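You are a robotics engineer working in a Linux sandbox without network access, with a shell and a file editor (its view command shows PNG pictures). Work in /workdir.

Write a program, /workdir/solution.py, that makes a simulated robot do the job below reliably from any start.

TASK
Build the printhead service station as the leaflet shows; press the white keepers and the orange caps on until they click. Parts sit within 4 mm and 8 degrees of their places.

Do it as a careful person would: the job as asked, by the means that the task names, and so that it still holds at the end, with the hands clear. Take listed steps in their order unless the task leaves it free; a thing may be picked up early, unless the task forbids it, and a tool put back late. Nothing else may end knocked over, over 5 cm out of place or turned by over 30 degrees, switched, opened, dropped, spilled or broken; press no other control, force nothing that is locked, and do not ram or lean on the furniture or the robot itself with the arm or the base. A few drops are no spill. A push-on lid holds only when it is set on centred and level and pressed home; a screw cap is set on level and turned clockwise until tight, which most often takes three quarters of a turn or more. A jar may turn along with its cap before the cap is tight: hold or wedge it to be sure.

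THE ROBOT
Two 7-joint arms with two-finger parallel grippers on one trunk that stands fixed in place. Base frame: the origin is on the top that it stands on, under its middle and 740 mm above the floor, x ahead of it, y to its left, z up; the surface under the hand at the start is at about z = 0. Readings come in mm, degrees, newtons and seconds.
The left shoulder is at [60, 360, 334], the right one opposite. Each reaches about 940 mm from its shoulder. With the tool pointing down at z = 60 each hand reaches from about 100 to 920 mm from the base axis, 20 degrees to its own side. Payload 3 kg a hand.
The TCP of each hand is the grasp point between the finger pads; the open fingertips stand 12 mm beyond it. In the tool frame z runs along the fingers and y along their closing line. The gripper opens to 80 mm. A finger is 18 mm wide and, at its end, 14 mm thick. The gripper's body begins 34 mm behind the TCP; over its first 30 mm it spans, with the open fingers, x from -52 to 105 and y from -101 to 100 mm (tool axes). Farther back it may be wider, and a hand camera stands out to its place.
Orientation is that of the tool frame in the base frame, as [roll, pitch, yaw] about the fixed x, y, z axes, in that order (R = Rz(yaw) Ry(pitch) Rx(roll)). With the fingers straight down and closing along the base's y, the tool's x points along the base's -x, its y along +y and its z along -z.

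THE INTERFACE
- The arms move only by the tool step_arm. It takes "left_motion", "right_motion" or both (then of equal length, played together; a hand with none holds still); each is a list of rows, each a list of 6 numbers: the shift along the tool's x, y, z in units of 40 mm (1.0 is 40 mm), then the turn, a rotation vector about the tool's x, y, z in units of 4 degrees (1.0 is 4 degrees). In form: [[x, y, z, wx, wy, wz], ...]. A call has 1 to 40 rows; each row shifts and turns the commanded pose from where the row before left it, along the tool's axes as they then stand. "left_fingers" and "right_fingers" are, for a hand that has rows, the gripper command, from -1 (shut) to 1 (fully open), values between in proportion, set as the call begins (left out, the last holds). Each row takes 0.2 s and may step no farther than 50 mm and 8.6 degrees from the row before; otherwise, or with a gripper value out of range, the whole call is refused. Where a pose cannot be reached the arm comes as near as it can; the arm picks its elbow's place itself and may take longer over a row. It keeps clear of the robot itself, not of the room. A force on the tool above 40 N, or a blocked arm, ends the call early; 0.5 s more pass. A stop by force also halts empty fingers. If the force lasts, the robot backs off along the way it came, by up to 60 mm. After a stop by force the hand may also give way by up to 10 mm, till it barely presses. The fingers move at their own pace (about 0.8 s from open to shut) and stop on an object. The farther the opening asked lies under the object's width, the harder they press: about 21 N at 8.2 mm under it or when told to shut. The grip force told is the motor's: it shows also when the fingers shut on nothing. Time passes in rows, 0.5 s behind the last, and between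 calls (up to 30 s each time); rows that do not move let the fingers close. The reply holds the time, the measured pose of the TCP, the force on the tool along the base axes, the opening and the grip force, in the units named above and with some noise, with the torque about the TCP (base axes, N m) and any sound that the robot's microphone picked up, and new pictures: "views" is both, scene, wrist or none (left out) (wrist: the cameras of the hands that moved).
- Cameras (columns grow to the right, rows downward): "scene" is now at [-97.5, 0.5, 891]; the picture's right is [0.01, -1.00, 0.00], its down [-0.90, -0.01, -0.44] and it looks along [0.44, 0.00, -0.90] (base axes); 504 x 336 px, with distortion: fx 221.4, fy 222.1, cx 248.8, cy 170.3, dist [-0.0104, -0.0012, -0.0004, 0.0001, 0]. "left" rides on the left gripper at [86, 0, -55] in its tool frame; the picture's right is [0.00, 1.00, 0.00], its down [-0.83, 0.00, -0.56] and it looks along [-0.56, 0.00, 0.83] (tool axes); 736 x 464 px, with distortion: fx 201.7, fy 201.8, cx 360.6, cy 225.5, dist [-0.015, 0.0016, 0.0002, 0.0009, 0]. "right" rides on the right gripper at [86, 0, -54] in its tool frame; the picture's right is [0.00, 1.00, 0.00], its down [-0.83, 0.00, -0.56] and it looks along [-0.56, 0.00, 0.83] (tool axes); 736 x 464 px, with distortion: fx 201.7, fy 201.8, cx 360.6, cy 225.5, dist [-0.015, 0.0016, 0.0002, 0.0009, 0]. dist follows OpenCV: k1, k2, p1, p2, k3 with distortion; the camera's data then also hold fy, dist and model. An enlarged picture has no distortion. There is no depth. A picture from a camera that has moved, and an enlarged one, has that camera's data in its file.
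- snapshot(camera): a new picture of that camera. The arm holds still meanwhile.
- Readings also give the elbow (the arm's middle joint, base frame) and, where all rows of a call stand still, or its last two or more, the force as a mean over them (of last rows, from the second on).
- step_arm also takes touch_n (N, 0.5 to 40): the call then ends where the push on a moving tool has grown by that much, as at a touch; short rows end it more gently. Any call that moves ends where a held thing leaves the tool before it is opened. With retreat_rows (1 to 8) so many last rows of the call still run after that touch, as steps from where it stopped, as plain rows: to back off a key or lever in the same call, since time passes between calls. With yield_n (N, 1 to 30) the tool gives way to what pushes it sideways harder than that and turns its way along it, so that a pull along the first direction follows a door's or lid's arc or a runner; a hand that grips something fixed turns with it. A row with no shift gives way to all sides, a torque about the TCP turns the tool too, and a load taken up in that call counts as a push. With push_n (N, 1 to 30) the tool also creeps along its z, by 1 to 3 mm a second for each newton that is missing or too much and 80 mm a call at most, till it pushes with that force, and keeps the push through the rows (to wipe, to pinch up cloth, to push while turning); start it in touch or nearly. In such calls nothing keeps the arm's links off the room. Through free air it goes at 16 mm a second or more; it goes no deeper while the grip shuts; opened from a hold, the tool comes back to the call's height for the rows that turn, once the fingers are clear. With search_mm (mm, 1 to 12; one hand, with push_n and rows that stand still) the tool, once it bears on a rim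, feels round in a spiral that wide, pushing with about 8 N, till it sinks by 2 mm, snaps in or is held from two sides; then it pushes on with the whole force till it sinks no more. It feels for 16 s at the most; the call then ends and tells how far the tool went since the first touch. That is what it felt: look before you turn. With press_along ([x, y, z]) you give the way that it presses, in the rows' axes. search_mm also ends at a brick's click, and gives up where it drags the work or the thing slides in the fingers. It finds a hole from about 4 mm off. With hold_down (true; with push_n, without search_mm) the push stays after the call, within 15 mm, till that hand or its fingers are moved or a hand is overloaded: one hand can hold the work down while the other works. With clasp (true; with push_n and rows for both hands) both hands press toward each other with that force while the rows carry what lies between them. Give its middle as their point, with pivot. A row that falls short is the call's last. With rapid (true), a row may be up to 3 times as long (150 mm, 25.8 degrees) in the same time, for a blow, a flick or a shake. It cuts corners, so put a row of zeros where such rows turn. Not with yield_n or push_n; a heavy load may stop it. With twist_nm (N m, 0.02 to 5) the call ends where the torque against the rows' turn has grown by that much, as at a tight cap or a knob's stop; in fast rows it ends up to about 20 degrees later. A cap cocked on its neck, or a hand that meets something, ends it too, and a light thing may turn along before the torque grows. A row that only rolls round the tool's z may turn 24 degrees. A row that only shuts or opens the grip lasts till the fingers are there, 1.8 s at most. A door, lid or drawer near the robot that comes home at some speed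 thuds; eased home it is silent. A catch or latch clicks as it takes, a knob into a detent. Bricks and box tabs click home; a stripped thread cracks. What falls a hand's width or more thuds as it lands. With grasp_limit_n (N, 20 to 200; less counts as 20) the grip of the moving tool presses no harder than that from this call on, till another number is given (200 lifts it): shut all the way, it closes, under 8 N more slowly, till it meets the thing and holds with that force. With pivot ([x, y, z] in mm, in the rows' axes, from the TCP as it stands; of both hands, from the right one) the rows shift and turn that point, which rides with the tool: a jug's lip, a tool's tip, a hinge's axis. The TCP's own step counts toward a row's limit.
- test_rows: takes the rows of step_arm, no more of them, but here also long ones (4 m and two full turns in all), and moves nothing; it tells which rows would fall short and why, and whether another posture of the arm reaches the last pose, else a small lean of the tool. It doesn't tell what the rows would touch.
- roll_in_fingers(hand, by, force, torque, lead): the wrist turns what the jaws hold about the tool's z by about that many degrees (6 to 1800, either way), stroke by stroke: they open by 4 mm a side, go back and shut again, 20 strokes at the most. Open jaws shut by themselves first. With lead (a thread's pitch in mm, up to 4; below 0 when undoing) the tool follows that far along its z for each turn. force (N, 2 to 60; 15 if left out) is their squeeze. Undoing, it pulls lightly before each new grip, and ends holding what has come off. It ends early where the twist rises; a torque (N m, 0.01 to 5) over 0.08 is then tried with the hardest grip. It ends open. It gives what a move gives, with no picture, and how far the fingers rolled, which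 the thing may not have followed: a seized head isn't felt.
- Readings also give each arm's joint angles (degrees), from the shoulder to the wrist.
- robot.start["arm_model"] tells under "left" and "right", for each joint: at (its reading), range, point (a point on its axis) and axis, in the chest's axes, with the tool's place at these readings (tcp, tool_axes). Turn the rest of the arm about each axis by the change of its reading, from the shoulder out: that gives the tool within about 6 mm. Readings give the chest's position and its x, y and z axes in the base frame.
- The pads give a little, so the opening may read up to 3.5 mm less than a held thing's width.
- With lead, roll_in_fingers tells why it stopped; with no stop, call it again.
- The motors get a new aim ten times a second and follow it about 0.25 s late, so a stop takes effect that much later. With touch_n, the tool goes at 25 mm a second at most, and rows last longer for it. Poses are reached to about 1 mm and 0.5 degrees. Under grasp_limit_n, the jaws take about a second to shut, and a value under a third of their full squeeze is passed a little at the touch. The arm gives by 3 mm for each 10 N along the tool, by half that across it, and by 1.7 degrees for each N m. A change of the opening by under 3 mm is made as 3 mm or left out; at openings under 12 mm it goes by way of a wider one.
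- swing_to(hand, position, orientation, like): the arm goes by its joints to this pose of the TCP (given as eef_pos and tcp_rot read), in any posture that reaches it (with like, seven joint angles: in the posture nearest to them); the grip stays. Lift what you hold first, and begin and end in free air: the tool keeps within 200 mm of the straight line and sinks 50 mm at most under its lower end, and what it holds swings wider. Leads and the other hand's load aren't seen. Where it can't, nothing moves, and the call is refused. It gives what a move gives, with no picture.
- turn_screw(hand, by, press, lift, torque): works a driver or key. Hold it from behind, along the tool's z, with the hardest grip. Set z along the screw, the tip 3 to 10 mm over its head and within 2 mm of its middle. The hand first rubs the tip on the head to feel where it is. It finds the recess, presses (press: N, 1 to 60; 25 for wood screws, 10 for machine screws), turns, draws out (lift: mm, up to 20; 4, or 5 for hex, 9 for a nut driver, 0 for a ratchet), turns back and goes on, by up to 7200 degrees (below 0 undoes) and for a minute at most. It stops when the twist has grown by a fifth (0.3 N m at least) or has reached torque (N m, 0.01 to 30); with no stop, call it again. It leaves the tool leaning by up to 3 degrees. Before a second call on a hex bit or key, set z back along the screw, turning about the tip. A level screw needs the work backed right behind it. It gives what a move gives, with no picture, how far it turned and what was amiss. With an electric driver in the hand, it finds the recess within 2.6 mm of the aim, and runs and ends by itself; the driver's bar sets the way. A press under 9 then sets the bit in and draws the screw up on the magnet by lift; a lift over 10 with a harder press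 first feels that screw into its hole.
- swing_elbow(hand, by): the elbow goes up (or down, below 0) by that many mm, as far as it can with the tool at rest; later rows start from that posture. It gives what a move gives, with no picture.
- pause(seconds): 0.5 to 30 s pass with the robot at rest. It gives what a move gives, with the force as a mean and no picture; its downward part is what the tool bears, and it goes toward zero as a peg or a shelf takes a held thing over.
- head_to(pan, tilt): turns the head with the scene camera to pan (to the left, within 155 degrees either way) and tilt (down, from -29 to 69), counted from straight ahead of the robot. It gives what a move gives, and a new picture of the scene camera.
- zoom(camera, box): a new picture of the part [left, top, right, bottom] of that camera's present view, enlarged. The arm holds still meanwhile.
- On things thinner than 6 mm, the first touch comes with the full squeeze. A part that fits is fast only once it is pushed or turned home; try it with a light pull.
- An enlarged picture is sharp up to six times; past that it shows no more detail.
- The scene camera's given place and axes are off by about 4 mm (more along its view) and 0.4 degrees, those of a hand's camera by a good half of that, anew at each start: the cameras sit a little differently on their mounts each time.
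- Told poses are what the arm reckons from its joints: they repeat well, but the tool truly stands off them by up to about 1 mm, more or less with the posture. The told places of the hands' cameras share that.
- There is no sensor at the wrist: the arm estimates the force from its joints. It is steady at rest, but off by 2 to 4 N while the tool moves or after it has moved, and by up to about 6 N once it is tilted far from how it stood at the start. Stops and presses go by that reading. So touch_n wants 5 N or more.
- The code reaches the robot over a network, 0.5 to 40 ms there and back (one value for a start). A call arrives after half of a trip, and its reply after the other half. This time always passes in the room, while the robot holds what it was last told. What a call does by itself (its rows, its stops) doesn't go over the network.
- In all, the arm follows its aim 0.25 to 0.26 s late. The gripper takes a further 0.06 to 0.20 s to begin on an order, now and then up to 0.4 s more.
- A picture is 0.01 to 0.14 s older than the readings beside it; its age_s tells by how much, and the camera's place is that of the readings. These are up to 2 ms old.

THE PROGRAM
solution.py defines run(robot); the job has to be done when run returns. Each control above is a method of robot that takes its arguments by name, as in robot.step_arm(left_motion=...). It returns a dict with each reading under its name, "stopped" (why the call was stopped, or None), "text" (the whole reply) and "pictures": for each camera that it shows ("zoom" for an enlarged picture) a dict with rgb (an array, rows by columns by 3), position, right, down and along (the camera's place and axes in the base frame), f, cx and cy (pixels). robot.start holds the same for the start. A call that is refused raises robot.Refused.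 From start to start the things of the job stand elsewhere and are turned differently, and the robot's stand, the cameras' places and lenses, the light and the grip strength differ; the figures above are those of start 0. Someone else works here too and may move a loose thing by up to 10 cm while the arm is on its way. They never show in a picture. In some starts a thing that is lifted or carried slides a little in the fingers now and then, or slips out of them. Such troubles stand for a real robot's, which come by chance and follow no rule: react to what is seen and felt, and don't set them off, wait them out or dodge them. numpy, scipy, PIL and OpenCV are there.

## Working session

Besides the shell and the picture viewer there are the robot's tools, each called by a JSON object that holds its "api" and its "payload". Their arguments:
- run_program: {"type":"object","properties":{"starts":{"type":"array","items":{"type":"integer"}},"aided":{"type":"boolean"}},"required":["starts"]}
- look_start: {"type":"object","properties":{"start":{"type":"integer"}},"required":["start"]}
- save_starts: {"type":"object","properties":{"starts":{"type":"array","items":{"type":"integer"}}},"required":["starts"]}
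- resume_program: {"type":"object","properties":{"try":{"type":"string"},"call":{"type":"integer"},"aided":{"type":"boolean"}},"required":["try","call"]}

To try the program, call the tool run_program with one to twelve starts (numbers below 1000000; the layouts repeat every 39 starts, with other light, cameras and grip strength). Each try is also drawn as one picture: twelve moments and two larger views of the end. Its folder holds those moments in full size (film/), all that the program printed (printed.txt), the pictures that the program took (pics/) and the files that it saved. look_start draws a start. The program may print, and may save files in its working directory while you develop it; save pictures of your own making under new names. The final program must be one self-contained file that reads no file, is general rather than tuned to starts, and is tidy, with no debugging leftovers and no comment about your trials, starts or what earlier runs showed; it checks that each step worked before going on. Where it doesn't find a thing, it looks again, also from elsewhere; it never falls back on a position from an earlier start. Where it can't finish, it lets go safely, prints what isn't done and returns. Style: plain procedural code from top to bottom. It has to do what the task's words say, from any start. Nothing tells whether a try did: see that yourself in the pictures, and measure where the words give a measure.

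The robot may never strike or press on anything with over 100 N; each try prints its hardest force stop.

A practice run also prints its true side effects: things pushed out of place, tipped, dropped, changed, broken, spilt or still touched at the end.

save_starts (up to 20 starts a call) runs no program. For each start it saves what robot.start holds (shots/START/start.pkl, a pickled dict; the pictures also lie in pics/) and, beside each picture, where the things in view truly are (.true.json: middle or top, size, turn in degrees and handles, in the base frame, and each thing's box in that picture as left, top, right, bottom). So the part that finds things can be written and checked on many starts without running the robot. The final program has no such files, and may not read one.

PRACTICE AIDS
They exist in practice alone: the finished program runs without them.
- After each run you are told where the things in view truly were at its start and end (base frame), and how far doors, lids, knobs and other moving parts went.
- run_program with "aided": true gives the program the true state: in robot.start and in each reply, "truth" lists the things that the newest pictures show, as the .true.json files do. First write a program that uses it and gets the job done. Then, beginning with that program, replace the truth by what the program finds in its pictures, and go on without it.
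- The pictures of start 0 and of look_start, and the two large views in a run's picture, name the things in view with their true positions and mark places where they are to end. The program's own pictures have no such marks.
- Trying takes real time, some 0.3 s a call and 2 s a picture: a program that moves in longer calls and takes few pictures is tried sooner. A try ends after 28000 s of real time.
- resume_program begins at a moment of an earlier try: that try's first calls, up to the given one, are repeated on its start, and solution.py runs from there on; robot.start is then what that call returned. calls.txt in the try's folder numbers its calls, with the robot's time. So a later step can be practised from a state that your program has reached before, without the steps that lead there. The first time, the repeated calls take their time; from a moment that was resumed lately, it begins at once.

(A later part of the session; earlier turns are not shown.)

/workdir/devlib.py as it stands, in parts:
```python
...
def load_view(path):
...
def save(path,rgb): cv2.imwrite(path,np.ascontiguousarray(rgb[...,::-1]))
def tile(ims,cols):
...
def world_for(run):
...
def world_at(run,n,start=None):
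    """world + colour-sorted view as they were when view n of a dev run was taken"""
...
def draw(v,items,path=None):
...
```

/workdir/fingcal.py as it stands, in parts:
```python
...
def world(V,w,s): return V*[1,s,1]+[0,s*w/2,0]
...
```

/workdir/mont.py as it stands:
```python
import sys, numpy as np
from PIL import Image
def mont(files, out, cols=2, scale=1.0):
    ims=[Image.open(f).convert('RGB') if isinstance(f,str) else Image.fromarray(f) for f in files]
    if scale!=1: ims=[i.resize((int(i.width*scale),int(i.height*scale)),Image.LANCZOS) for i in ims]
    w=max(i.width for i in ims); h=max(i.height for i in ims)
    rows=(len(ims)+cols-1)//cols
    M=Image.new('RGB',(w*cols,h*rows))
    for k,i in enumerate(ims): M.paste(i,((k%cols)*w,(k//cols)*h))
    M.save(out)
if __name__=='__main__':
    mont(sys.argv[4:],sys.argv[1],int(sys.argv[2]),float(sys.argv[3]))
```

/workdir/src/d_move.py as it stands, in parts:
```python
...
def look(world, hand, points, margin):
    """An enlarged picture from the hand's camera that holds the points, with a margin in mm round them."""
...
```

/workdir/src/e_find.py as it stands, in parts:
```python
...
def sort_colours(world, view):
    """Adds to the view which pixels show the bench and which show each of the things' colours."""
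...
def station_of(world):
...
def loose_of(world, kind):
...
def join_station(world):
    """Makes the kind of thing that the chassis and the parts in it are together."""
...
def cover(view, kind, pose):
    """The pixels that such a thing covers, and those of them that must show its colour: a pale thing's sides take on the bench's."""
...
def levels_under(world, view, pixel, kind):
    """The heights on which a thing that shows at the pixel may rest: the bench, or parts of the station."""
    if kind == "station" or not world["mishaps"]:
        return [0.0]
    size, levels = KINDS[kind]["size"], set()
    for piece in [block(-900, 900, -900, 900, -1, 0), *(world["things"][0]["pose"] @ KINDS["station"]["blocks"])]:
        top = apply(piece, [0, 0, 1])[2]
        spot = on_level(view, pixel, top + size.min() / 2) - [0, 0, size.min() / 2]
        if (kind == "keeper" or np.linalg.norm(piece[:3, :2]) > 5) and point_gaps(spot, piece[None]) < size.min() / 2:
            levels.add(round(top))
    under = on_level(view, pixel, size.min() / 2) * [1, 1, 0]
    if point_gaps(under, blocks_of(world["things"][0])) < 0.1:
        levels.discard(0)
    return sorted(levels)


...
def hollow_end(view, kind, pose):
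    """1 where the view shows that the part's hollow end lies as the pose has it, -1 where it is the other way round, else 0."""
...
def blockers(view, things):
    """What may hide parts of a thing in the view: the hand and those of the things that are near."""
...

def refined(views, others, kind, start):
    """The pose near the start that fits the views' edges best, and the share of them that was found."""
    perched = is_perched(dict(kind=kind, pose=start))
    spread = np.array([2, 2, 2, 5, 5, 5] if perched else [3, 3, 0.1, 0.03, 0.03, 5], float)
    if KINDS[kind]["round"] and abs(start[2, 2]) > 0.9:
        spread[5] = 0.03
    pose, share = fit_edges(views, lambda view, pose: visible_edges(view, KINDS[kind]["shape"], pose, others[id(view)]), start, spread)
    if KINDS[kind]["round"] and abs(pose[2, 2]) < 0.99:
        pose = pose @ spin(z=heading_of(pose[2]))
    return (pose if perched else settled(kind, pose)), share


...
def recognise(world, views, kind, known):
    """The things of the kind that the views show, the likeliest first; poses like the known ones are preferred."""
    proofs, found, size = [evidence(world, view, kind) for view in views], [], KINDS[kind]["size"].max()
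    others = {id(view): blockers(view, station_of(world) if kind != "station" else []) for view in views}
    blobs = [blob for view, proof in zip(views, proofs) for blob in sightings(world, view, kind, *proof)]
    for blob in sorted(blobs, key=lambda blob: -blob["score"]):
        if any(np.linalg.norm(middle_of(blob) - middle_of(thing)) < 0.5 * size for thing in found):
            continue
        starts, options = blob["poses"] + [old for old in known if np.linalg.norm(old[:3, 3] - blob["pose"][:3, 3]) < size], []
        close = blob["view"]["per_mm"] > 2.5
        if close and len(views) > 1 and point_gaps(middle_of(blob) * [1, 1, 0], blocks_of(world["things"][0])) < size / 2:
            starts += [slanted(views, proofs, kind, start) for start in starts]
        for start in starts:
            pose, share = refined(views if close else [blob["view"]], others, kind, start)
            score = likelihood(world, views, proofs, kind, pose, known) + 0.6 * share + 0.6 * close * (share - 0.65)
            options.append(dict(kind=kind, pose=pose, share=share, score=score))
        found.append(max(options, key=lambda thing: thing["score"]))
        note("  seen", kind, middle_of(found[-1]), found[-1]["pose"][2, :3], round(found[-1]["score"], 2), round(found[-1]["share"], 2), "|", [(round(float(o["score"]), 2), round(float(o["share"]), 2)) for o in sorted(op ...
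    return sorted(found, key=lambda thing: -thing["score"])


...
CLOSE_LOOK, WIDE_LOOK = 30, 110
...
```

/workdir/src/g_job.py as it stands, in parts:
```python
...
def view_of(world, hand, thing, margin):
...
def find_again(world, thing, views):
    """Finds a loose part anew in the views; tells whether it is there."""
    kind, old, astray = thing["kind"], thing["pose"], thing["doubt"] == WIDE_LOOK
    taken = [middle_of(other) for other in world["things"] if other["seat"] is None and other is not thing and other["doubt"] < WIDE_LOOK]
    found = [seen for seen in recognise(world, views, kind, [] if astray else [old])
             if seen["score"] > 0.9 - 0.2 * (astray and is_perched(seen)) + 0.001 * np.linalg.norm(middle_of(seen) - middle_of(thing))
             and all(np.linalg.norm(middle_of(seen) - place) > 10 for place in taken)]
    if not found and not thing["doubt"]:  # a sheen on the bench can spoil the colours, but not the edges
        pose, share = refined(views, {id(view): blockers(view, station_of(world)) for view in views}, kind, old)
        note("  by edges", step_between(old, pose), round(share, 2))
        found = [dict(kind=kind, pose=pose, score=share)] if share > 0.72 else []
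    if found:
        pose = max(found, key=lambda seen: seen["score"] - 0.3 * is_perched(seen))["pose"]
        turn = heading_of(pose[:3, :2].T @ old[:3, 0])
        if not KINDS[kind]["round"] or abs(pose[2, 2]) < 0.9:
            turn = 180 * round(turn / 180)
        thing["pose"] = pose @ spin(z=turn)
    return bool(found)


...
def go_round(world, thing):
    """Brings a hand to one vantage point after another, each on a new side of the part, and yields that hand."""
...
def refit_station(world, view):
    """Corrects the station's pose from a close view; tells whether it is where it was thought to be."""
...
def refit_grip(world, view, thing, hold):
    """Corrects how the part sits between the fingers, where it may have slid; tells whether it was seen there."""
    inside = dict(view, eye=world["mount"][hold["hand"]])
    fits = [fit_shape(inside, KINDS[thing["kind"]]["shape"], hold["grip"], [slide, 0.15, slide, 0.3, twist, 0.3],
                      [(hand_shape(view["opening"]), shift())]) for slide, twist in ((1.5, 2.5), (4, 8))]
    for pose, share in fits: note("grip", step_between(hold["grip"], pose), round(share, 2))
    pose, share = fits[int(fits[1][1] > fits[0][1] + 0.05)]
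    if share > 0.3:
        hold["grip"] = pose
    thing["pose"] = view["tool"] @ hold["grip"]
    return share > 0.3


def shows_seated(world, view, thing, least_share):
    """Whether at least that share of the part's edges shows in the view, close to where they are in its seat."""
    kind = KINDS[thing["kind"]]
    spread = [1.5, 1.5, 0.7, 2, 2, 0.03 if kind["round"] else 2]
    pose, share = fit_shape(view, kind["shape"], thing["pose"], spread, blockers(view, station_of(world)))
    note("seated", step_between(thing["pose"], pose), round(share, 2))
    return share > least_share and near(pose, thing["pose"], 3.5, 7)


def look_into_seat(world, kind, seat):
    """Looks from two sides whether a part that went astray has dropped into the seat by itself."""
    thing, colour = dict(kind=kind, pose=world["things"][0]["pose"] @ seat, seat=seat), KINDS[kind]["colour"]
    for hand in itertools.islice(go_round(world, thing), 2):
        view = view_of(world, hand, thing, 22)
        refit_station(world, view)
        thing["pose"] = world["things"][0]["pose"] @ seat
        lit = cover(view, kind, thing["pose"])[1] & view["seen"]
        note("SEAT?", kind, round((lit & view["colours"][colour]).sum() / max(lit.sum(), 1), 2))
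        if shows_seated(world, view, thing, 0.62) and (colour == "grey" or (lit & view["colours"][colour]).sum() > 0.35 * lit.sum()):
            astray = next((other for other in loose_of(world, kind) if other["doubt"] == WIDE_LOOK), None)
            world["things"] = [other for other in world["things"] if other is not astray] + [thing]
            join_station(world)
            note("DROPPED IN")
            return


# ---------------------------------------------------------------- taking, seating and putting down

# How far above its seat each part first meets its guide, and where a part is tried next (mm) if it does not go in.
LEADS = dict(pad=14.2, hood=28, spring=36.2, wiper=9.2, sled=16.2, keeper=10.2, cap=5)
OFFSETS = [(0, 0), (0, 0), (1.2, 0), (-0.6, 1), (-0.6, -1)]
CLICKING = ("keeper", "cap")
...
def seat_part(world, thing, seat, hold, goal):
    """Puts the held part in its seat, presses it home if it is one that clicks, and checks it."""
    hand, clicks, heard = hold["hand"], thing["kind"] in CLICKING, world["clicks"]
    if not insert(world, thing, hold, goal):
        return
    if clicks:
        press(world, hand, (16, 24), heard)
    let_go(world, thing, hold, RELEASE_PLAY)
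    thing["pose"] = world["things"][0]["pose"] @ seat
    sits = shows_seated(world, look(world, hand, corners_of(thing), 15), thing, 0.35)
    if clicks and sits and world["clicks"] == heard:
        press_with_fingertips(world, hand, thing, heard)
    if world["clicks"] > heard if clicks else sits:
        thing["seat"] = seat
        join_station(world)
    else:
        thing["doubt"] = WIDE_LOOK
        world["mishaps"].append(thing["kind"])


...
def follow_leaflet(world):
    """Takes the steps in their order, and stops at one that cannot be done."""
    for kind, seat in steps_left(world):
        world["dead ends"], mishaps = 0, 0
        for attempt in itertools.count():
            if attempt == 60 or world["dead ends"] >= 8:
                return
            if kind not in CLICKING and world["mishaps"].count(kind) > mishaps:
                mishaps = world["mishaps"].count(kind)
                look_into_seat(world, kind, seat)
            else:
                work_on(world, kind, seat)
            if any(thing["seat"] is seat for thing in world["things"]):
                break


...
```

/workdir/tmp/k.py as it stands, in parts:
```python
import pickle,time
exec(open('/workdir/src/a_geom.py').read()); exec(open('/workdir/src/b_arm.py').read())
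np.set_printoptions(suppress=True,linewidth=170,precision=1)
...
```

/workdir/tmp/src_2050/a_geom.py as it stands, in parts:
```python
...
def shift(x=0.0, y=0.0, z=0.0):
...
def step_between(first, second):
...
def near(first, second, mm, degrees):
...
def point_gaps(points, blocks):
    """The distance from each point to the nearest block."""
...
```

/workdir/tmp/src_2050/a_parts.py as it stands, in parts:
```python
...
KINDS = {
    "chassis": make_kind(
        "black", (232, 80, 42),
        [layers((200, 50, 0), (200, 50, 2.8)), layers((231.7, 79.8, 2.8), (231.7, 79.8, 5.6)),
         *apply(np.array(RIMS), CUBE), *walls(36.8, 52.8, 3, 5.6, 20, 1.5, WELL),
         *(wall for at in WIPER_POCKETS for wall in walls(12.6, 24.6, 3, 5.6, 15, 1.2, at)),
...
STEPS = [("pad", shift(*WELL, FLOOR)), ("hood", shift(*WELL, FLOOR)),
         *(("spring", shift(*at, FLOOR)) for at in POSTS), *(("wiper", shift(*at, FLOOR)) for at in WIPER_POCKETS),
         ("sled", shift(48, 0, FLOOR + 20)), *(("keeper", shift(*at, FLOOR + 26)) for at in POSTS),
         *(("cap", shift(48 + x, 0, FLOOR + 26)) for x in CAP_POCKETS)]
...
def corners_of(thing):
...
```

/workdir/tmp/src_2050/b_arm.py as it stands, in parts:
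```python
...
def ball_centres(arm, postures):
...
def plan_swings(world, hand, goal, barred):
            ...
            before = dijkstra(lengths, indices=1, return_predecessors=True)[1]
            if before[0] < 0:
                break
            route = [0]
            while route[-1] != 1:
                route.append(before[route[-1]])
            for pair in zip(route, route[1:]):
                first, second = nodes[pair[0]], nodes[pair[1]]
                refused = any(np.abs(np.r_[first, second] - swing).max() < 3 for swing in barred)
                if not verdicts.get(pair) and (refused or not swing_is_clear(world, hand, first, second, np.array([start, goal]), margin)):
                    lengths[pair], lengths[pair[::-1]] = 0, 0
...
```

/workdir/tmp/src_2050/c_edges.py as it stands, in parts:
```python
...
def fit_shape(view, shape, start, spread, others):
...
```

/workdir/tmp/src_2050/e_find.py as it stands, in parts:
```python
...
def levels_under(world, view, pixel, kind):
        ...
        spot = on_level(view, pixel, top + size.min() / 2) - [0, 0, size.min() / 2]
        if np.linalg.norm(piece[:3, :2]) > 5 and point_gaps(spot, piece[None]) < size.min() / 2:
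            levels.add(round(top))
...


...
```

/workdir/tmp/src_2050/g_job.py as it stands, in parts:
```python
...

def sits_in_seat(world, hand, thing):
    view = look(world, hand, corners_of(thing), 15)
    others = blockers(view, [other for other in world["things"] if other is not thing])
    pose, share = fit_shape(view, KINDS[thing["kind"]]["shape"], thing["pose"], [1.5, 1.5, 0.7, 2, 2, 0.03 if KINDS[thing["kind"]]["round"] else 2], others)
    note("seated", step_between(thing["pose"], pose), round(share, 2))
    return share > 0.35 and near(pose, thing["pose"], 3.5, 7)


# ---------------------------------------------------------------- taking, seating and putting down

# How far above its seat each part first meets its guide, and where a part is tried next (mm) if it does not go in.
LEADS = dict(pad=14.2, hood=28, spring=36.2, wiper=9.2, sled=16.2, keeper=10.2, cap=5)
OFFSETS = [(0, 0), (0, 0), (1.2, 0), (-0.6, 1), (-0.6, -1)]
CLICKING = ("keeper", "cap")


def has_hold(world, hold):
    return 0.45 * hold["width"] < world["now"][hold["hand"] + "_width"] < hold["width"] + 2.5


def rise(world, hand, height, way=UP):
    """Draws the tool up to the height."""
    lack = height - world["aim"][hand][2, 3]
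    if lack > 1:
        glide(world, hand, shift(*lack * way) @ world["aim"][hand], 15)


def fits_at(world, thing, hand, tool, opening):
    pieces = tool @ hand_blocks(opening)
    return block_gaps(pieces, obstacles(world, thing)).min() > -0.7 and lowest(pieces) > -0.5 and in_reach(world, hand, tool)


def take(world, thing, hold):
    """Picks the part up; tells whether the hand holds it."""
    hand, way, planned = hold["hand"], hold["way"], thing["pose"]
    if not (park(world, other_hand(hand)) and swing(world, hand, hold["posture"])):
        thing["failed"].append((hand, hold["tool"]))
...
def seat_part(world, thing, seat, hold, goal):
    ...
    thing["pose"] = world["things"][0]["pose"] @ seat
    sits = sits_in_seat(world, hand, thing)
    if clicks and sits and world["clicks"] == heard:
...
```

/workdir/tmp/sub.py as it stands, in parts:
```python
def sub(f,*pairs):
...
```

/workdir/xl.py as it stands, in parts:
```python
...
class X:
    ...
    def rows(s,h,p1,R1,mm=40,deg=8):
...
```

View /workdir/tmp/b.png

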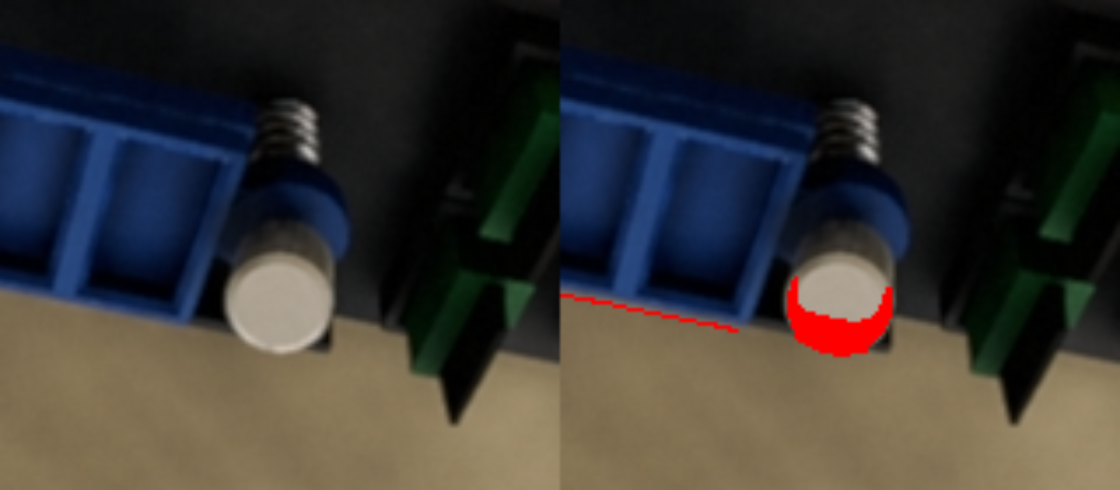

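```bash
cd /workdir; cat > tmp/e.py <<'E'
exec(open('tmp/sub.py').read())
sub('e_find.py','''        if (kind == "keeper" or np.linalg.norm(piece[:3, :2]) > 5) and point_gaps(spot, piece[None]) < size.min() / 2:''',
'''        if np.linalg.norm(piece[:3, :2]) > 5 and point_gaps(spot, piece[None]) < size.min() / 2:''')
s=open('src/g_job.py').read()
a=s.index('def look_into_seat'); b=s.index('# ---------------------------------------------------------------- taking, seating')
s=s[:a]+'''def look_into_seat(world, kind, seat):
    """Looks from two sides whether a part that went astray has dropped into the seat; one that must click stays loose."""
    chassis, colour = world["things"][0], KINDS[kind]["colour"]
    thing = dict(kind=kind, pose=chassis["pose"] @ seat, seat=None if kind in CLICKING else seat, failed=[], doubt=0)
    for hand in itertools.islice(go_round(world, thing), 2):
        view = view_of(world, hand, thing, 22)
        refit_station(world, view)
        for up in np.arange(2, LEADS[kind], 3) if kind in CLICKING else [0]:
            thing["pose"] = chassis["pose"] @ shift(z=up) @ seat
            lit = cover(view, kind, thing["pose"])[1] & view["seen"]
            coloured = colour == "grey" or (lit & view["colours"][colour]).sum() > 0.35 * lit.sum()
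            note("SEAT?", kind, up, round((lit & view["colours"][colour]).sum() / max(lit.sum(), 1), 2))
            if coloured and hollow_end(view, kind, thing["pose"]) >= 0 and shows_seated(world, view, thing, 0.62):
                astray = next((other for other in loose_of(world, kind) if other["doubt"] == WIDE_LOOK), None)
                world["things"] = [other for other in world["things"] if other is not astray] + [thing]
                join_station(world)
                note("DROPPED IN")
                return


'''+s[b:]
open('src/g_job.py','w').write(s)
sub('g_job.py','if kind not in CLICKING and world["mishaps"].count(kind) > mishaps:','if world["mishaps"].count(kind) > mishaps:')
E
python3 tmp/e.py; cat > tmp/t.py <<'E'
exec(open('/workdir/devlib.py').read())
def note(*a): print(*a)
for run,ns in (('runs/036_start47',(46,47,48)),('runs/036_start41',(44,45,46)),('runs/036_start44',(47,48,49))):
  for n in ns:
    w,v=world_at(run,n); sort_colours(w,v); kind='keeper'; seat=STEPS[7][1]; print(run,n)
    for up in (2,5,8):
        th=dict(kind=kind,pose=w['things'][0]['pose']@shift(z=up)@seat)
        lit = cover(v, kind, th["pose"])[1] & v["seen"]
        print('  ',up,round((lit & v["colours"]['pale']).sum() / max(lit.sum(), 1), 2),hollow_end(v,kind,th['pose']),end=' '); shows_seated(w,v,th,0.62)
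E
python3 tmp/t.py | cut -c1-170
```

```text
runs/036_start47 46
   2 1.0 0 seated [-3.49 -0.58 -0.61  0.1  -2.92 -0.01] 0.42
   5 1.0 0 seated [2.54 0.43 0.47 0.61 0.28 0.  ] 0.48
   8 1.0 0 seated [ 0.38  0.11  0.07  0.71  0.53 -0.  ] 0.49
runs/036_start47 47
   2 0.95 1 seated [ 0.79 -1.29  0.22  0.1   1.78 -0.  ] 0.48
   5 0.8 1 seated [ 2.7  -0.92 -0.26  0.38  1.21  0.  ] 0.49
   8 0.62 1 seated [ 3.63 -0.22 -0.48  0.83  1.63  0.01] 0.43
runs/036_start47 48
   2 0.93 0 seated [-0.35  3.99 -0.83 -1.87 -0.73  0.  ] 0.36
   5 0.93 0 seated [ 1.79 -1.23  0.29  0.34  0.38  0.  ] 0.4
   8 0.95 0 seated [ 0.73  0.32  0.    0.82  0.16 -0.  ] 0.45
runs/036_start41 44
   2 0.94 1 seated [-0.53 -0.42  0.15  0.52 -0.14 -0.  ] 0.81
   5 0.76 1 seated [-1.14 -1.58 -0.82  0.61 -0.32 -0.  ] 0.81
   8 0.6 1 seated [-1.19 -1.74 -0.23  1.28 -0.57  0.  ] 0.47
runs/036_start41 45
   2 0.82 1 seated [0.14 0.34 0.31 0.31 0.67 0.  ] 0.82
   5 0.8 1 seated [ 1.36 -0.33 -0.6   0.3   0.81  0.  ] 0.82
   8 0.64 1 seated [ 2.59 -1.03 -1.5   0.19  0.92 -0.  ] 0.77
runs/036_start41 46
   2 0.9 1 seated [-0.97  0.12  0.17 -0.46 -0.39  0.  ] 0.8
   5 0.72 1 seated [-2.13  0.77 -0.81 -0.6  -0.52 -0.  ] 0.81
   8 0.55 1 seated [-2.26  0.82 -0.36 -1.16 -1.25  0.  ] 0.44
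runs/036_start44 47
   2 0.97 1 seated [-0.25 -0.05  0.54 -0.66 -0.19  0.  ] 0.79
   5 0.79 1 seated [-0.89  1.11 -0.48 -0.79 -0.29  0.  ] 0.81
   8 0.62 1 seated [-1.65  2.56 -1.34 -0.19 -0.18  0.  ] 0.76
runs/036_start44 48
   2 0.96 1 seated [ 0.19 -0.7   0.6   0.31 -0.59  0.  ] 0.79
   5 0.82 1 seated [-0.99 -1.31 -0.4   0.38 -0.75  0.  ] 0.8
   8 0.65 1 seated [-2.52 -1.86 -1.2   0.91  0.01  0.01] 0.67
runs/036_start44 49
   2 0.88 1 seated [ 0.26  0.26  0.5  -0.31  0.75  0.  ] 0.8
   5 0.78 1 seated [ 1.47  0.95 -0.45 -0.41  0.92  0.  ] 0.81
   8 0.6 1 seated [ 2.69  1.63 -1.32 -0.63  1.21  0.  ] 0.78
```

```bash
cd /workdir; cat > tmp/t.py <<'E'
exec(open('/workdir/devlib.py').read())
run='runs/036_start47'; ims=[]; V=[]
for n in (46,47,48):
    w,v=world_at(run,n); sort_colours(w,v); kind='keeper'; seat=STEPS[7][1]; V.append(v)
    print([t for t in v['truth'] if 'keeper' in t['name'] and t['centre'][1]>0], w['things'][0]['pose'][:3,3])
P=w['things'][0]['pose']@shift(z=6)@seat
q,sh=refined(V,{id(v):blockers(v,station_of(w)) for v in V},'keeper',P); print(step_between(P,q),sh)
for v in V:
    ims.append(draw(v,[('keeper',P,(255,0,0)),('keeper',q,(0,255,0))]))
save('tmp/b.png',tile(ims,2))
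E
python3 tmp/t.py | cut -c1-400
```

```text
[{'name': 'post keeper', 'centre': [261.0, 120.0, 44.0], 'size': [14.0, 14.0, 14.0], 'yaw': 178.0, 'tilt': 21, 'foot_top_z': [35.0, 54.0]}] [259.3  120.44   0.  ]
[{'name': 'post keeper', 'centre': [261.0, 120.0, 44.0], 'size': [14.0, 14.0, 14.0], 'yaw': 178.0, 'tilt': 21, 'foot_top_z': [35.0, 54.0]}] [259.3  120.44   0.  ]
[{'name': 'post keeper', 'centre': [261.0, 120.0, 44.0], 'size': [14.0, 14.0, 14.0], 'yaw': 178.0, 'tilt': 21, 'foot_top_z': [35.0, 54.0]}] [259.3  120.44   0.  ]
[  0.02   0.48   0.49  22.98   5.44 116.13] 0.6931179685833105
```

View /workdir/tmp/b.png

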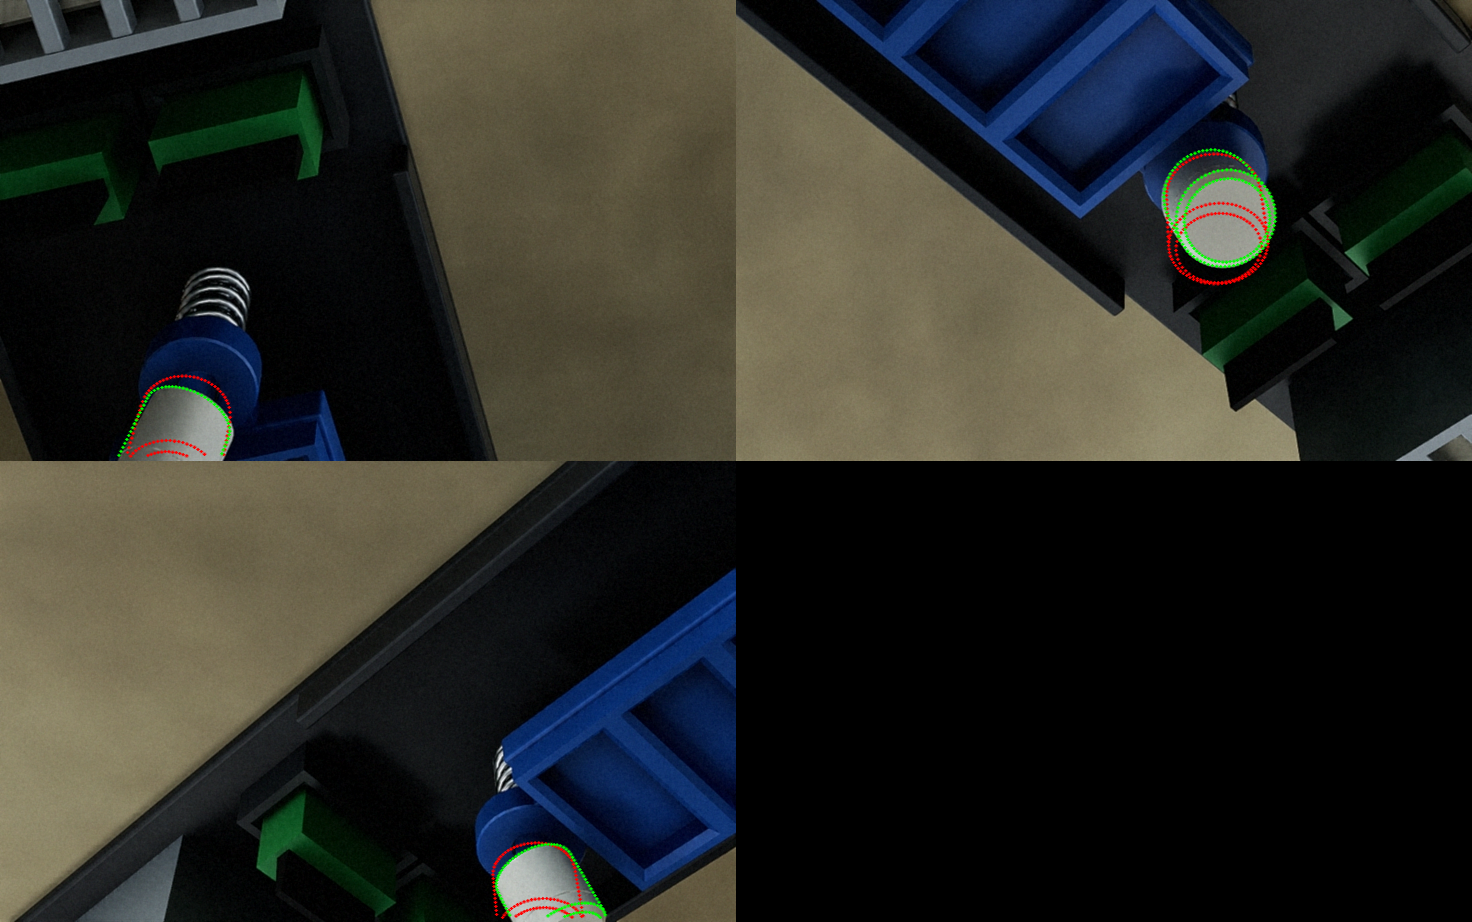

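```bash
cd /workdir; cat > tmp/e.py <<'E'
exec(open('tmp/sub.py').read())
sub('e_find.py','''def refined(views, others, kind, start):
    """The pose near the start that fits the views' edges best, and the share of them that was found."""
''','''def refined(world, views, kind, start):
    """The pose near the start that fits the views' edges best, and the share of them that was found."""
    others = {id(view): blockers(view, station_of(world) if kind != "station" else []) for view in views}
''','''    others = {id(view): blockers(view, station_of(world) if kind != "station" else []) for view in views}
    blobs =''','''    blobs =''','refined(views if close else [blob["view"]], others, kind, start)','refined(world, views if close else [blob["view"]], kind, start)')
sub('g_job.py','refined(views, {id(view): blockers(view, station_of(world)) for view in views}, kind, old)','refined(world, views, kind, old)')
s=open('src/g_job.py').read()
a=s.index('def shows_seated'); b=s.index('# ---------------------------------------------------------------- taking, seating')
s=s[:a]+'''def sits_in_seat(world, hand, thing):
    view, kind = look(world, hand, corners_of(thing), 15), KINDS[thing["kind"]]
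    spread = [1.5, 1.5, 0.7, 2, 2, 0.03 if kind["round"] else 2]
    pose, share = fit_shape(view, kind["shape"], thing["pose"], spread, blockers(view, station_of(world)))
    note("seated", step_between(thing["pose"], pose), round(share, 2))
    return share > 0.35 and near(pose, thing["pose"], 3.5, 7)


def found_at_seat(world, views, kind, seat):
    """The pose of a part that the views show in the seat or caught on the way in; None if there is none."""
    starts = [world["things"][0]["pose"] @ shift(z=up) @ seat for up in np.linspace(0, LEADS[kind], 3)]
    pose, share = max((refined(world, views, kind, start) for start in starts), key=lambda fit: fit[1])
    coloured = np.concatenate([view["colours"][KINDS[kind]["colour"]][cover(view, kind, pose)[1] & view["seen"]] for view in views])
    right_way = sum(hollow_end(view, kind, pose) for view in views) >= 0
    note("SEAT?", kind, step_between(starts[0], pose), round(share, 2), round(coloured.mean(), 2), right_way)
    return pose if share > 0.6 and coloured.sum() > 0.35 * len(coloured) and right_way else None


def look_into_seat(world, kind, seat):
    """Looks from two sides whether a part that went astray has dropped into the seat; unless it is home, it stays loose."""
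    chassis = world["things"][0]
    halfway = dict(kind=kind, pose=chassis["pose"] @ shift(z=LEADS[kind] / 2) @ seat)
    views = [view_of(world, hand, halfway, 25) for hand in itertools.islice(go_round(world, halfway), 2)]
    for view in views:
        refit_station(world, view)
    pose = found_at_seat(world, views, kind, seat) if views else None
    if pose is not None:
        home = kind not in CLICKING and near(pose, chassis["pose"] @ seat, 3, 6)
        astray = next((thing for thing in loose_of(world, kind) if thing["doubt"] == WIDE_LOOK), None)
        world["things"] = [thing for thing in world["things"] if thing is not astray]
        world["things"].append(dict(kind=kind, pose=pose, seat=seat if home else None, failed=[], doubt=0))
        join_station(world)
        note("DROPPED IN", home)


'''+s[b:]
open('src/g_job.py','w').write(s)
sub('g_job.py','sits = shows_seated(world, look(world, hand, corners_of(thing), 15), thing, 0.35)','sits = sits_in_seat(world, hand, thing)')
E
python3 tmp/e.py; cat > tmp/t.py <<'E'
exec(open('/workdir/devlib.py').read())
def note(*a): print(*a)
for run in sorted(glob.glob('runs/036_start*')):
    L=open(run+'/log.txt').read().split('\n'); i=0; groups=[]; cur=[]
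    for i,l in enumerate(L):
        if l.startswith('    view') and any('SEAT?' in x for x in L[i+1:i+3]):
            kind=[x for x in L[i+1:i+3] if 'SEAT?' in x][0].split()[1]; full='DROPPED' in L[i+4]
            cur.append(int(l.split()[1]))
            if full or len(cur)==2: groups.append((kind,cur,full)); cur=[]
    for kind,ns,full in groups:
        w,_=world_at(run,ns[-1]); V=[sort_colours(w,load_view(f'{run}/v{n:03d}.pkl')) for n in ns]
        seat=next(s for k,s in STEPS if k==kind and not any(t['seat'] is not None and t['kind']==k and np.allclose(t['seat'],s) for t in w['things']))
        print(run[-7:],'FULL ' if full else 'empty',end=' '); found_at_seat(w,V,kind,seat)
w,_=world_at('runs/036_start47',48); V=[sort_colours(w,load_view(f'runs/036_start47/v{n:03d}.pkl')) for n in (47,48)]; found_at_seat(w,V,'keeper',STEPS[7][1])
E
python3 tmp/t.py | cut -c1-170
```

```text
start16 empty SEAT? sled [4.25 0.87 2.86 2.39 2.63 2.05] 0.26 0.0 True
start20 empty SEAT? hood [-2.4  -2.55 -1.79 -3.6   1.68 -2.52] 0.23 0.88 True
start20 empty SEAT? sled [-2.83  1.21  0.23  0.77 -0.64  6.25] 0.27 0.0 True
start41 FULL  SEAT? pad [-0.61  0.17  1.62 -0.15 -0.21  0.19] 0.84 0.95 True
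start41 FULL  SEAT? hood [ 0.1  -0.33  0.53 -0.09 -0.12 -0.66] 0.82 1.0 True
start41 FULL  SEAT? spring [ 0.11  0.43  0.83  2.5  -1.7  -0.  ] 0.82 1.0 True
start41 empty SEAT? spring [-2.31  0.24 38.23 -2.09 -4.51  0.02] 0.37 0.86 True
start41 FULL  SEAT? wiper [-0.45  0.16  0.7   0.    0.31 -0.2 ] 0.81 0.52 True
start41 empty SEAT? wiper [ 1.33 -0.54 -0.    2.96 -0.48 -0.15] 0.45 0.01 True
start41 FULL  SEAT? sled [ 0.3  -0.18 -0.23 -0.06 -0.19 -0.05] 0.8 0.95 True
start44 FULL  SEAT? pad [-0.53  1.03  0.71  0.11 -0.   -0.  ] 0.82 0.98 True
start44 FULL  SEAT? hood [ 0.13 -0.14  0.83  0.18 -0.18  0.22] 0.82 1.0 True
start44 FULL  SEAT? spring [ 0.21  0.23  0.21  1.24 -0.22 -0.  ] 0.82 1.0 True
start44 empty SEAT? spring [-2.1   1.79 15.9  -4.06  1.57  0.04] 0.23 1.0 True
start44 FULL  SEAT? wiper [-0.28 -0.18  0.82 -0.12  0.14  0.39] 0.8 0.48 True
start44 empty SEAT? wiper [ -0.26   1.45  -2.41 -11.34   0.34   0.39] 0.39 0.02 True
start44 FULL  SEAT? sled [-0.56  0.22  0.35 -0.09  0.24  0.16] 0.8 0.97 True
start46 empty SEAT? pad [-2.43 -3.75  0.65  4.51 -7.34  0.78] 0.51 0.0 True
start46 empty SEAT? hood [ 2.58 -4.34 -2.    7.6  -4.37 -2.23] 0.21 0.76 True
start46 FULL  SEAT? hood [-0.42  0.09  0.9   0.13 -0.02  0.65] 0.84 1.0 True
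start46 FULL  SEAT? spring [ 1.06  0.56  0.33  1.57 -0.47 -0.  ] 0.83 1.0 True
start46 empty SEAT? spring [-1.54  1.97 -0.22 -1.38 -0.05 -0.  ] 0.3 1.0 True
start46 FULL  SEAT? wiper [0.87 2.46 3.61 0.64 0.64 0.11] 0.65 0.74 True
start46 empty SEAT? wiper [-1.08  0.97 -3.27 -2.85  6.38  0.05] 0.44 0.04 True
start46 FULL  SEAT? sled [-0.49 -0.08  0.15 -0.13 -0.09 -0.25] 0.78 0.94 True
start47 FULL  SEAT? pad [ 0.28  0.1   1.21 -0.22  0.    0.13] 0.77 0.93 True
start47 FULL  SEAT? hood [-0.04 -0.09  1.1  -0.15 -0.33 -0.1 ] 0.82 1.0 True
start47 FULL  SEAT? spring [-0.03 -1.42 -0.98 -1.75  0.29 -0.  ] 0.78 1.0 True
start47 empty SEAT? spring [-2.95 -1.85 17.39  2.22 -1.18 -0.01] 0.34 1.0 True
start47 FULL  SEAT? wiper [-0.51 -0.06  0.91  0.02 -0.25 -0.93] 0.75 0.52 True
start47 empty SEAT? wiper [-0.69 -2.52 -3.2   0.03 -1.02 -0.76] 0.48 0.04 True
start47 FULL  SEAT? sled [-0.19  0.74  0.67 -0.05 -0.02 -0.09] 0.82 0.96 True
SEAT? keeper [  0.93  -1.45   4.74  14.61   7.16 142.35] 0.52 0.95 True
```

```bash
cd /workdir; sed -i 's/coloured.sum() > 0.35 \* len(coloured)/coloured.sum() > 0.3 * len(coloured)/' src/g_job.py; cat > tmp/t.py <<'E'
exec(open('/workdir/devlib.py').read())
import re
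w=world_for('runs/036_start20'); rows=[]
num=lambda s: np.array(s.split(),float)
for run in sorted(glob.glob('runs/03[3-6]_start*')):
    last={}
    for l in open(run+'/log.txt'):
        m=re.match(r'REFUSED swing_to (.*?) (left|right) \[.*?\] \[(.*?)\] from \[(.*?)\]',l)
        if m: rows.append((run,m[2],num(m[4]),num(m[3]),False)); continue
        m=re.match(r' *\d+ +[\d.]+ swing (l|r) .* w [\d.]+ \[(.*?)\]',l)
        if m:
            h='left' if m[1]=='l' else 'right'; q=num(m[2])
            if last.get(h) is not None: rows.append((run,h,last[h],q,True))
            last[h]=q
print(len(rows))
out=[]
for run,h,a,b,ok in rows:
    arm=w['arms'][h]; way=np.linspace(a,b,20); C=ball_centres(arm,way); hand=arm['link']==6; fore=arm['link']==4
    g=(np.linalg.norm(C[:,hand,None]-C[:,None,fore],axis=3)-arm['radius'][hand,None]-arm['radius'][fore]).min()
    out.append((g,ok,way[:,5].min(),run[5:],a,b))
out.sort(key=lambda o:o[0])
for o in out[:25]: print(round(o[0]),*o[1:])
print('refused'); 
for o in out:
    if not o[1] and o[3][:3]>='035': print(round(o[0]),*o[1:])
print('lowest j6')
for o in sorted(out,key=lambda o:o[2])[:25]: print(round(o[0]),*o[1:])
E
python3 tmp/t.py | cut -c1-170
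```

```text
2878
29 True 8.0 035_start25 [-100.   12.  159.  166. -153.    8. -209.] [ -86.   18.  138.  166. -150.   13. -132.]
29 True 43.0 035_start59 [   4.   28.   37.  128.    5.   54. -143.] [  19.   19.   30.  132.    9.   43. -121.]
29 True 38.0 036_start46 [  21.   47.   47.  106.  -46.   48. -155.] [   8.   56.   68.  119.  -65.   38. -135.]
29 True 52.0 035_start23 [  47.   73.   51.   59.  -67.   52. -140.] [  40.   52.   38.   83.  -58.   54. -115.]
29 True 25.0 034_start14 [  -1.    4.  -30.  153.   84.   45. -135.] [   3.   -2.  -25.  168.  105.   25. -155.]
29 True 29.0 036_start16 [  53.   34.   16.  101.  -19.   48. -137.] [  77.   25.   -2.  125.    2.   29. -136.]
29 True 57.0 034_start12 [ 42.  23.  24. 118.  -3.  64. -86.] [  12.   24.   21.  128.   10.   57. -154.]
29 True 84.0 034_start14 [  34.   65.   43.   65.  -49.   96. -191.] [ 20.  16.  22. 124. -33.  84. -42.]
29 True 31.0 035_start23 [  62.   10.   10.  146.   26.   42. -149.] [  41.   19.   29.  128.   -7.   31. -100.]
29 True 10.0 036_start20 [  44.   10.    5.  146. -149.   10. -204.] [  53.   13.    1.  138.  -94.   28. -136.]
29 True 28.0 036_start20 [  53.   13.    1.  138.  -94.   28. -136.] [ 58.  16.   1. 128. -39.  48. -69.]
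29 True 27.0 034_start10 [  11.    2.   14.  158.    5.   27. -165.] [ -10.   20.   52.  123.  -22.   30. -136.]
29 True 30.0 034_start10 [ -10.   20.   52.  123.  -22.   30. -136.] [-11.  53.  79. 147. -66.  52. -80.]
29 True 35.0 035_start23 [  36.   38.   16.  105.   16.   61. -140.] [  54.   22.    3.  123.   -2.   35. -121.]
29 True 38.0 036_start46 [   2.   62.   76.  138.  -98.   48. -125.] [   8.   56.   68.  119.  -64.   38. -136.]
29 True 38.0 036_start46 [   8.   56.   68.  119.  -64.   38. -136.] [  21.   47.   47.  106.  -46.   48. -155.]
29 False 22.0 034_start3 [  24.    2.   28.  162. -123.   22. -206.] [  6.   9.  23. 135. -47.  53. -73.]
29 True 29.0 036_start16 [  77.   25.   -2.  125.    2.   29. -136.] [  66.   22.    5.  123.   -3.   36. -106.]
29 True 37.0 035_start23 [ 54.  23.   6. 122.  -3.  46. -72.] [  54.   24.    5.  120.   -4.   37. -148.]
29 True 69.0 035_start25 [  38.   42.   33.   94.  -36.   69. -118.] [  31.   59.   54.   90.  -39.   88. -156.]
29 True 35.0 035_start23 [ 33.   9.  36. 130.   5.  35. -88.] [  62.   10.   10.  146.   26.   42. -149.]
29 True 47.0 036_start20 [ 38.  16.  34. 132. -18.  50. -73.] [   5.   26.   69.  125.  -41.   47. -153.]
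29 True 82.0 036_start44 [  20.   48.   36.   92.  -30.   82. -173.] [  34.   45.   29.   92.  -29.   92. -123.]
29 True 54.0 035_start59 [ 36.  25.  15. 116. -26.  64. -78.] [   4.   28.   37.  128.    5.   54. -143.]
29 True 39.0 036_start20 [  58.   23.    8.  125.    0.   39. -157.] [  41.   12.    9.  131.   -4.   53. -121.]
refused
29 False 9.0 036_start20 [  48.   10.    1.  146. -149.    9. -203.] [  50.   13.   -1.  138.  -97.   27. -128.]
29 False 9.0 036_start20 [  48.   10.    1.  146. -149.    9. -203.] [  43.   14.    5.  136.  -77.   27. -123.]
29 False 9.0 036_start20 [  48.   10.    1.  146. -149.    9. -203.] [  42.   14.    5.  136.  -94.   27. -133.]
29 False 9.0 036_start20 [  48.   10.    1.  146. -149.    9. -203.] [  48.   10.    7.  133.  -97.   26. -133.]
29 False 9.0 036_start20 [  48.   10.    1.  146. -149.    9. -203.] [  39.   14.   10.  132.  -86.   35. -127.]
30 False 49.0 036_start20 [ 26.  49.  63. 126. -64.  49.  55.] [ 21.  45.  70. 127. -58.  52.  52.]
lowest j6
32 True 4.0 035_start59 [  6.  20.  32. 139. -56.   6.  28.] [-41.  35.  63. 147. -82.   4.  16.]
36 True 4.0 035_start59 [-41.  35.  63. 147. -82.   4.  16.] [ -54.   63.   64.  154. -109.   23.   13.]
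29 True 6.0 035_start59 [ 54.  12.  -1. 151.   1.  18.  52.] [  6.  20.  32. 139. -56.   6.  28.]
29 True 7.0 035_start16 [-32. -11.  26. 172. 106.   7.  70.] [-19.  -8.   7. 169.  44.  25.  29.]
29 True 7.0 035_start16 [  3.  -2. -24. 160.  99.  28. -13.] [-32. -11.  26. 172. 106.   7.  70.]
29 False 7.0 034_start1 [-42.  -8.  50. 135. -66.  39.  43.] [ -42.   22.   83.  167. -144.    7.   94.]
29 True 8.0 035_start25 [-100.   12.  159.  166. -153.    8. -209.] [ -86.   18.  138.  166. -150.   13. -132.]
29 True 8.0 035_start25 [ -68.    8.  120.  158. -126.   19. -120.] [-100.   12.  159.  166. -153.    8. -209.]
29 False 9.0 036_start20 [  48.   10.    1.  146. -149.    9. -203.] [  50.   13.   -1.  138.  -97.   27. -128.]
29 False 9.0 036_start20 [  48.   10.    1.  146. -149.    9. -203.] [  43.   14.    5.  136.  -77.   27. -123.]
29 False 9.0 036_start20 [  48.   10.    1.  146. -149.    9. -203.] [  42.   14.    5.  136.  -94.   27. -133.]
29 False 9.0 036_start20 [  48.   10.    1.  146. -149.    9. -203.] [  48.   10.    7.  133.  -97.   26. -133.]
29 False 9.0 036_start20 [  48.   10.    1.  146. -149.    9. -203.] [  39.   14.   10.  132.  -86.   35. -127.]
31 True 9.0 035_start48 [ 91.  26. -33. 128. -30.   9.  93.] [ 57.  21.   1. 124.  -1.  35.  58.]
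42 True 9.0 035_start48 [ 94.  30. -34. 129. -47.  17. 111.] [ 91.  26. -33. 128. -30.   9.  93.]
29 True 10.0 036_start20 [  44.   10.    5.  146. -149.   10. -204.] [  53.   13.    1.  138.  -94.   28. -136.]
29 True 10.0 036_start20 [  46.   11.    6.  151.   -4.   18. -124.] [  50.   12.   10.  146.   -1.   10. -144.]
29 True 10.0 036_start16 [ 66.  22.   4. 130.  59.  39.  49.] [ 18.  28.  55. 105. -27.  10.  25.]
29 True 10.0 034_start1 [-42.  -8.  50. 135. -66.  39.  43.] [-32.   9.  63. 150. -87.  10.  72.]
30 True 10.0 036_start20 [  50.   12.   10.  146.   -1.   10. -144.] [  67.   12.    2.  141.   -1.   27. -152.]
32 True 10.0 036_start16 [ 18.  28.  55. 105. -27.  10.  25.] [  9.  60.  60. 130. -75.  18. -11.]
36 False 10.0 034_start1 [-32.   9.  63. 150. -87.  10.  72.] [ -33.   28.   82.  171. -142.   18.   97.]
36 True 10.0 034_start1 [-32.   9.  63. 150. -87.  10.  72.] [ -36.    9.   74.  156. -106.   17.  100.]
42 True 10.0 036_start20 [  46.   10.    4.  142.  -76.   20. -180.] [  44.   10.    5.  146. -149.   10. -204.]
29 True 12.0 035_start20 [  66.    8.    6.  153.   -3.   19. -148.] [  61.    3.   -4.  157.  -15.   12. -111.]
```

```bash
cd /workdir; cat > tmp/e.py <<'E'
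exec(open('tmp/sub.py').read())
sub('b_arm.py','swing).max() < 3 for swing in barred)','swing).max() < 8 * len(barred) for swing in barred)')
sub('g_job.py','''    for pose, share in fits: note("grip", step_between(hold["grip"], pose), round(share, 2))
''','''    note("grip", *[item for pose, share in fits for item in (step_between(hold["grip"], pose), round(share, 2))])
''')
E
python3 tmp/e.py
cat > clean.sh <<'E'
#!/bin/bash
# the final program: src without the note(...) lines
cd /workdir; cat src/*.py | grep -v '^ *note(' > solution.py; python3 -m py_compile solution.py; grep -c "note" solution.py
E
chmod +x clean.sh; ./clean.sh
cat > tmp/plan.py <<'E'

ALL=('pad','hood','spring','wiper','sled','keeper','cap')
PLAN={47:{'seat':ALL,'height':10,'scatter':1.0},86:{'seat':ALL,'height':15,'scatter':2.0},89:{'seat':ALL,'height':25,'scatter':1.5},84:{'seat':ALL,'height':8,'scatter':3.0}}
E
./build.sh devtail.py tmp/plan.py tmp/inject.py
```

```text
1
```

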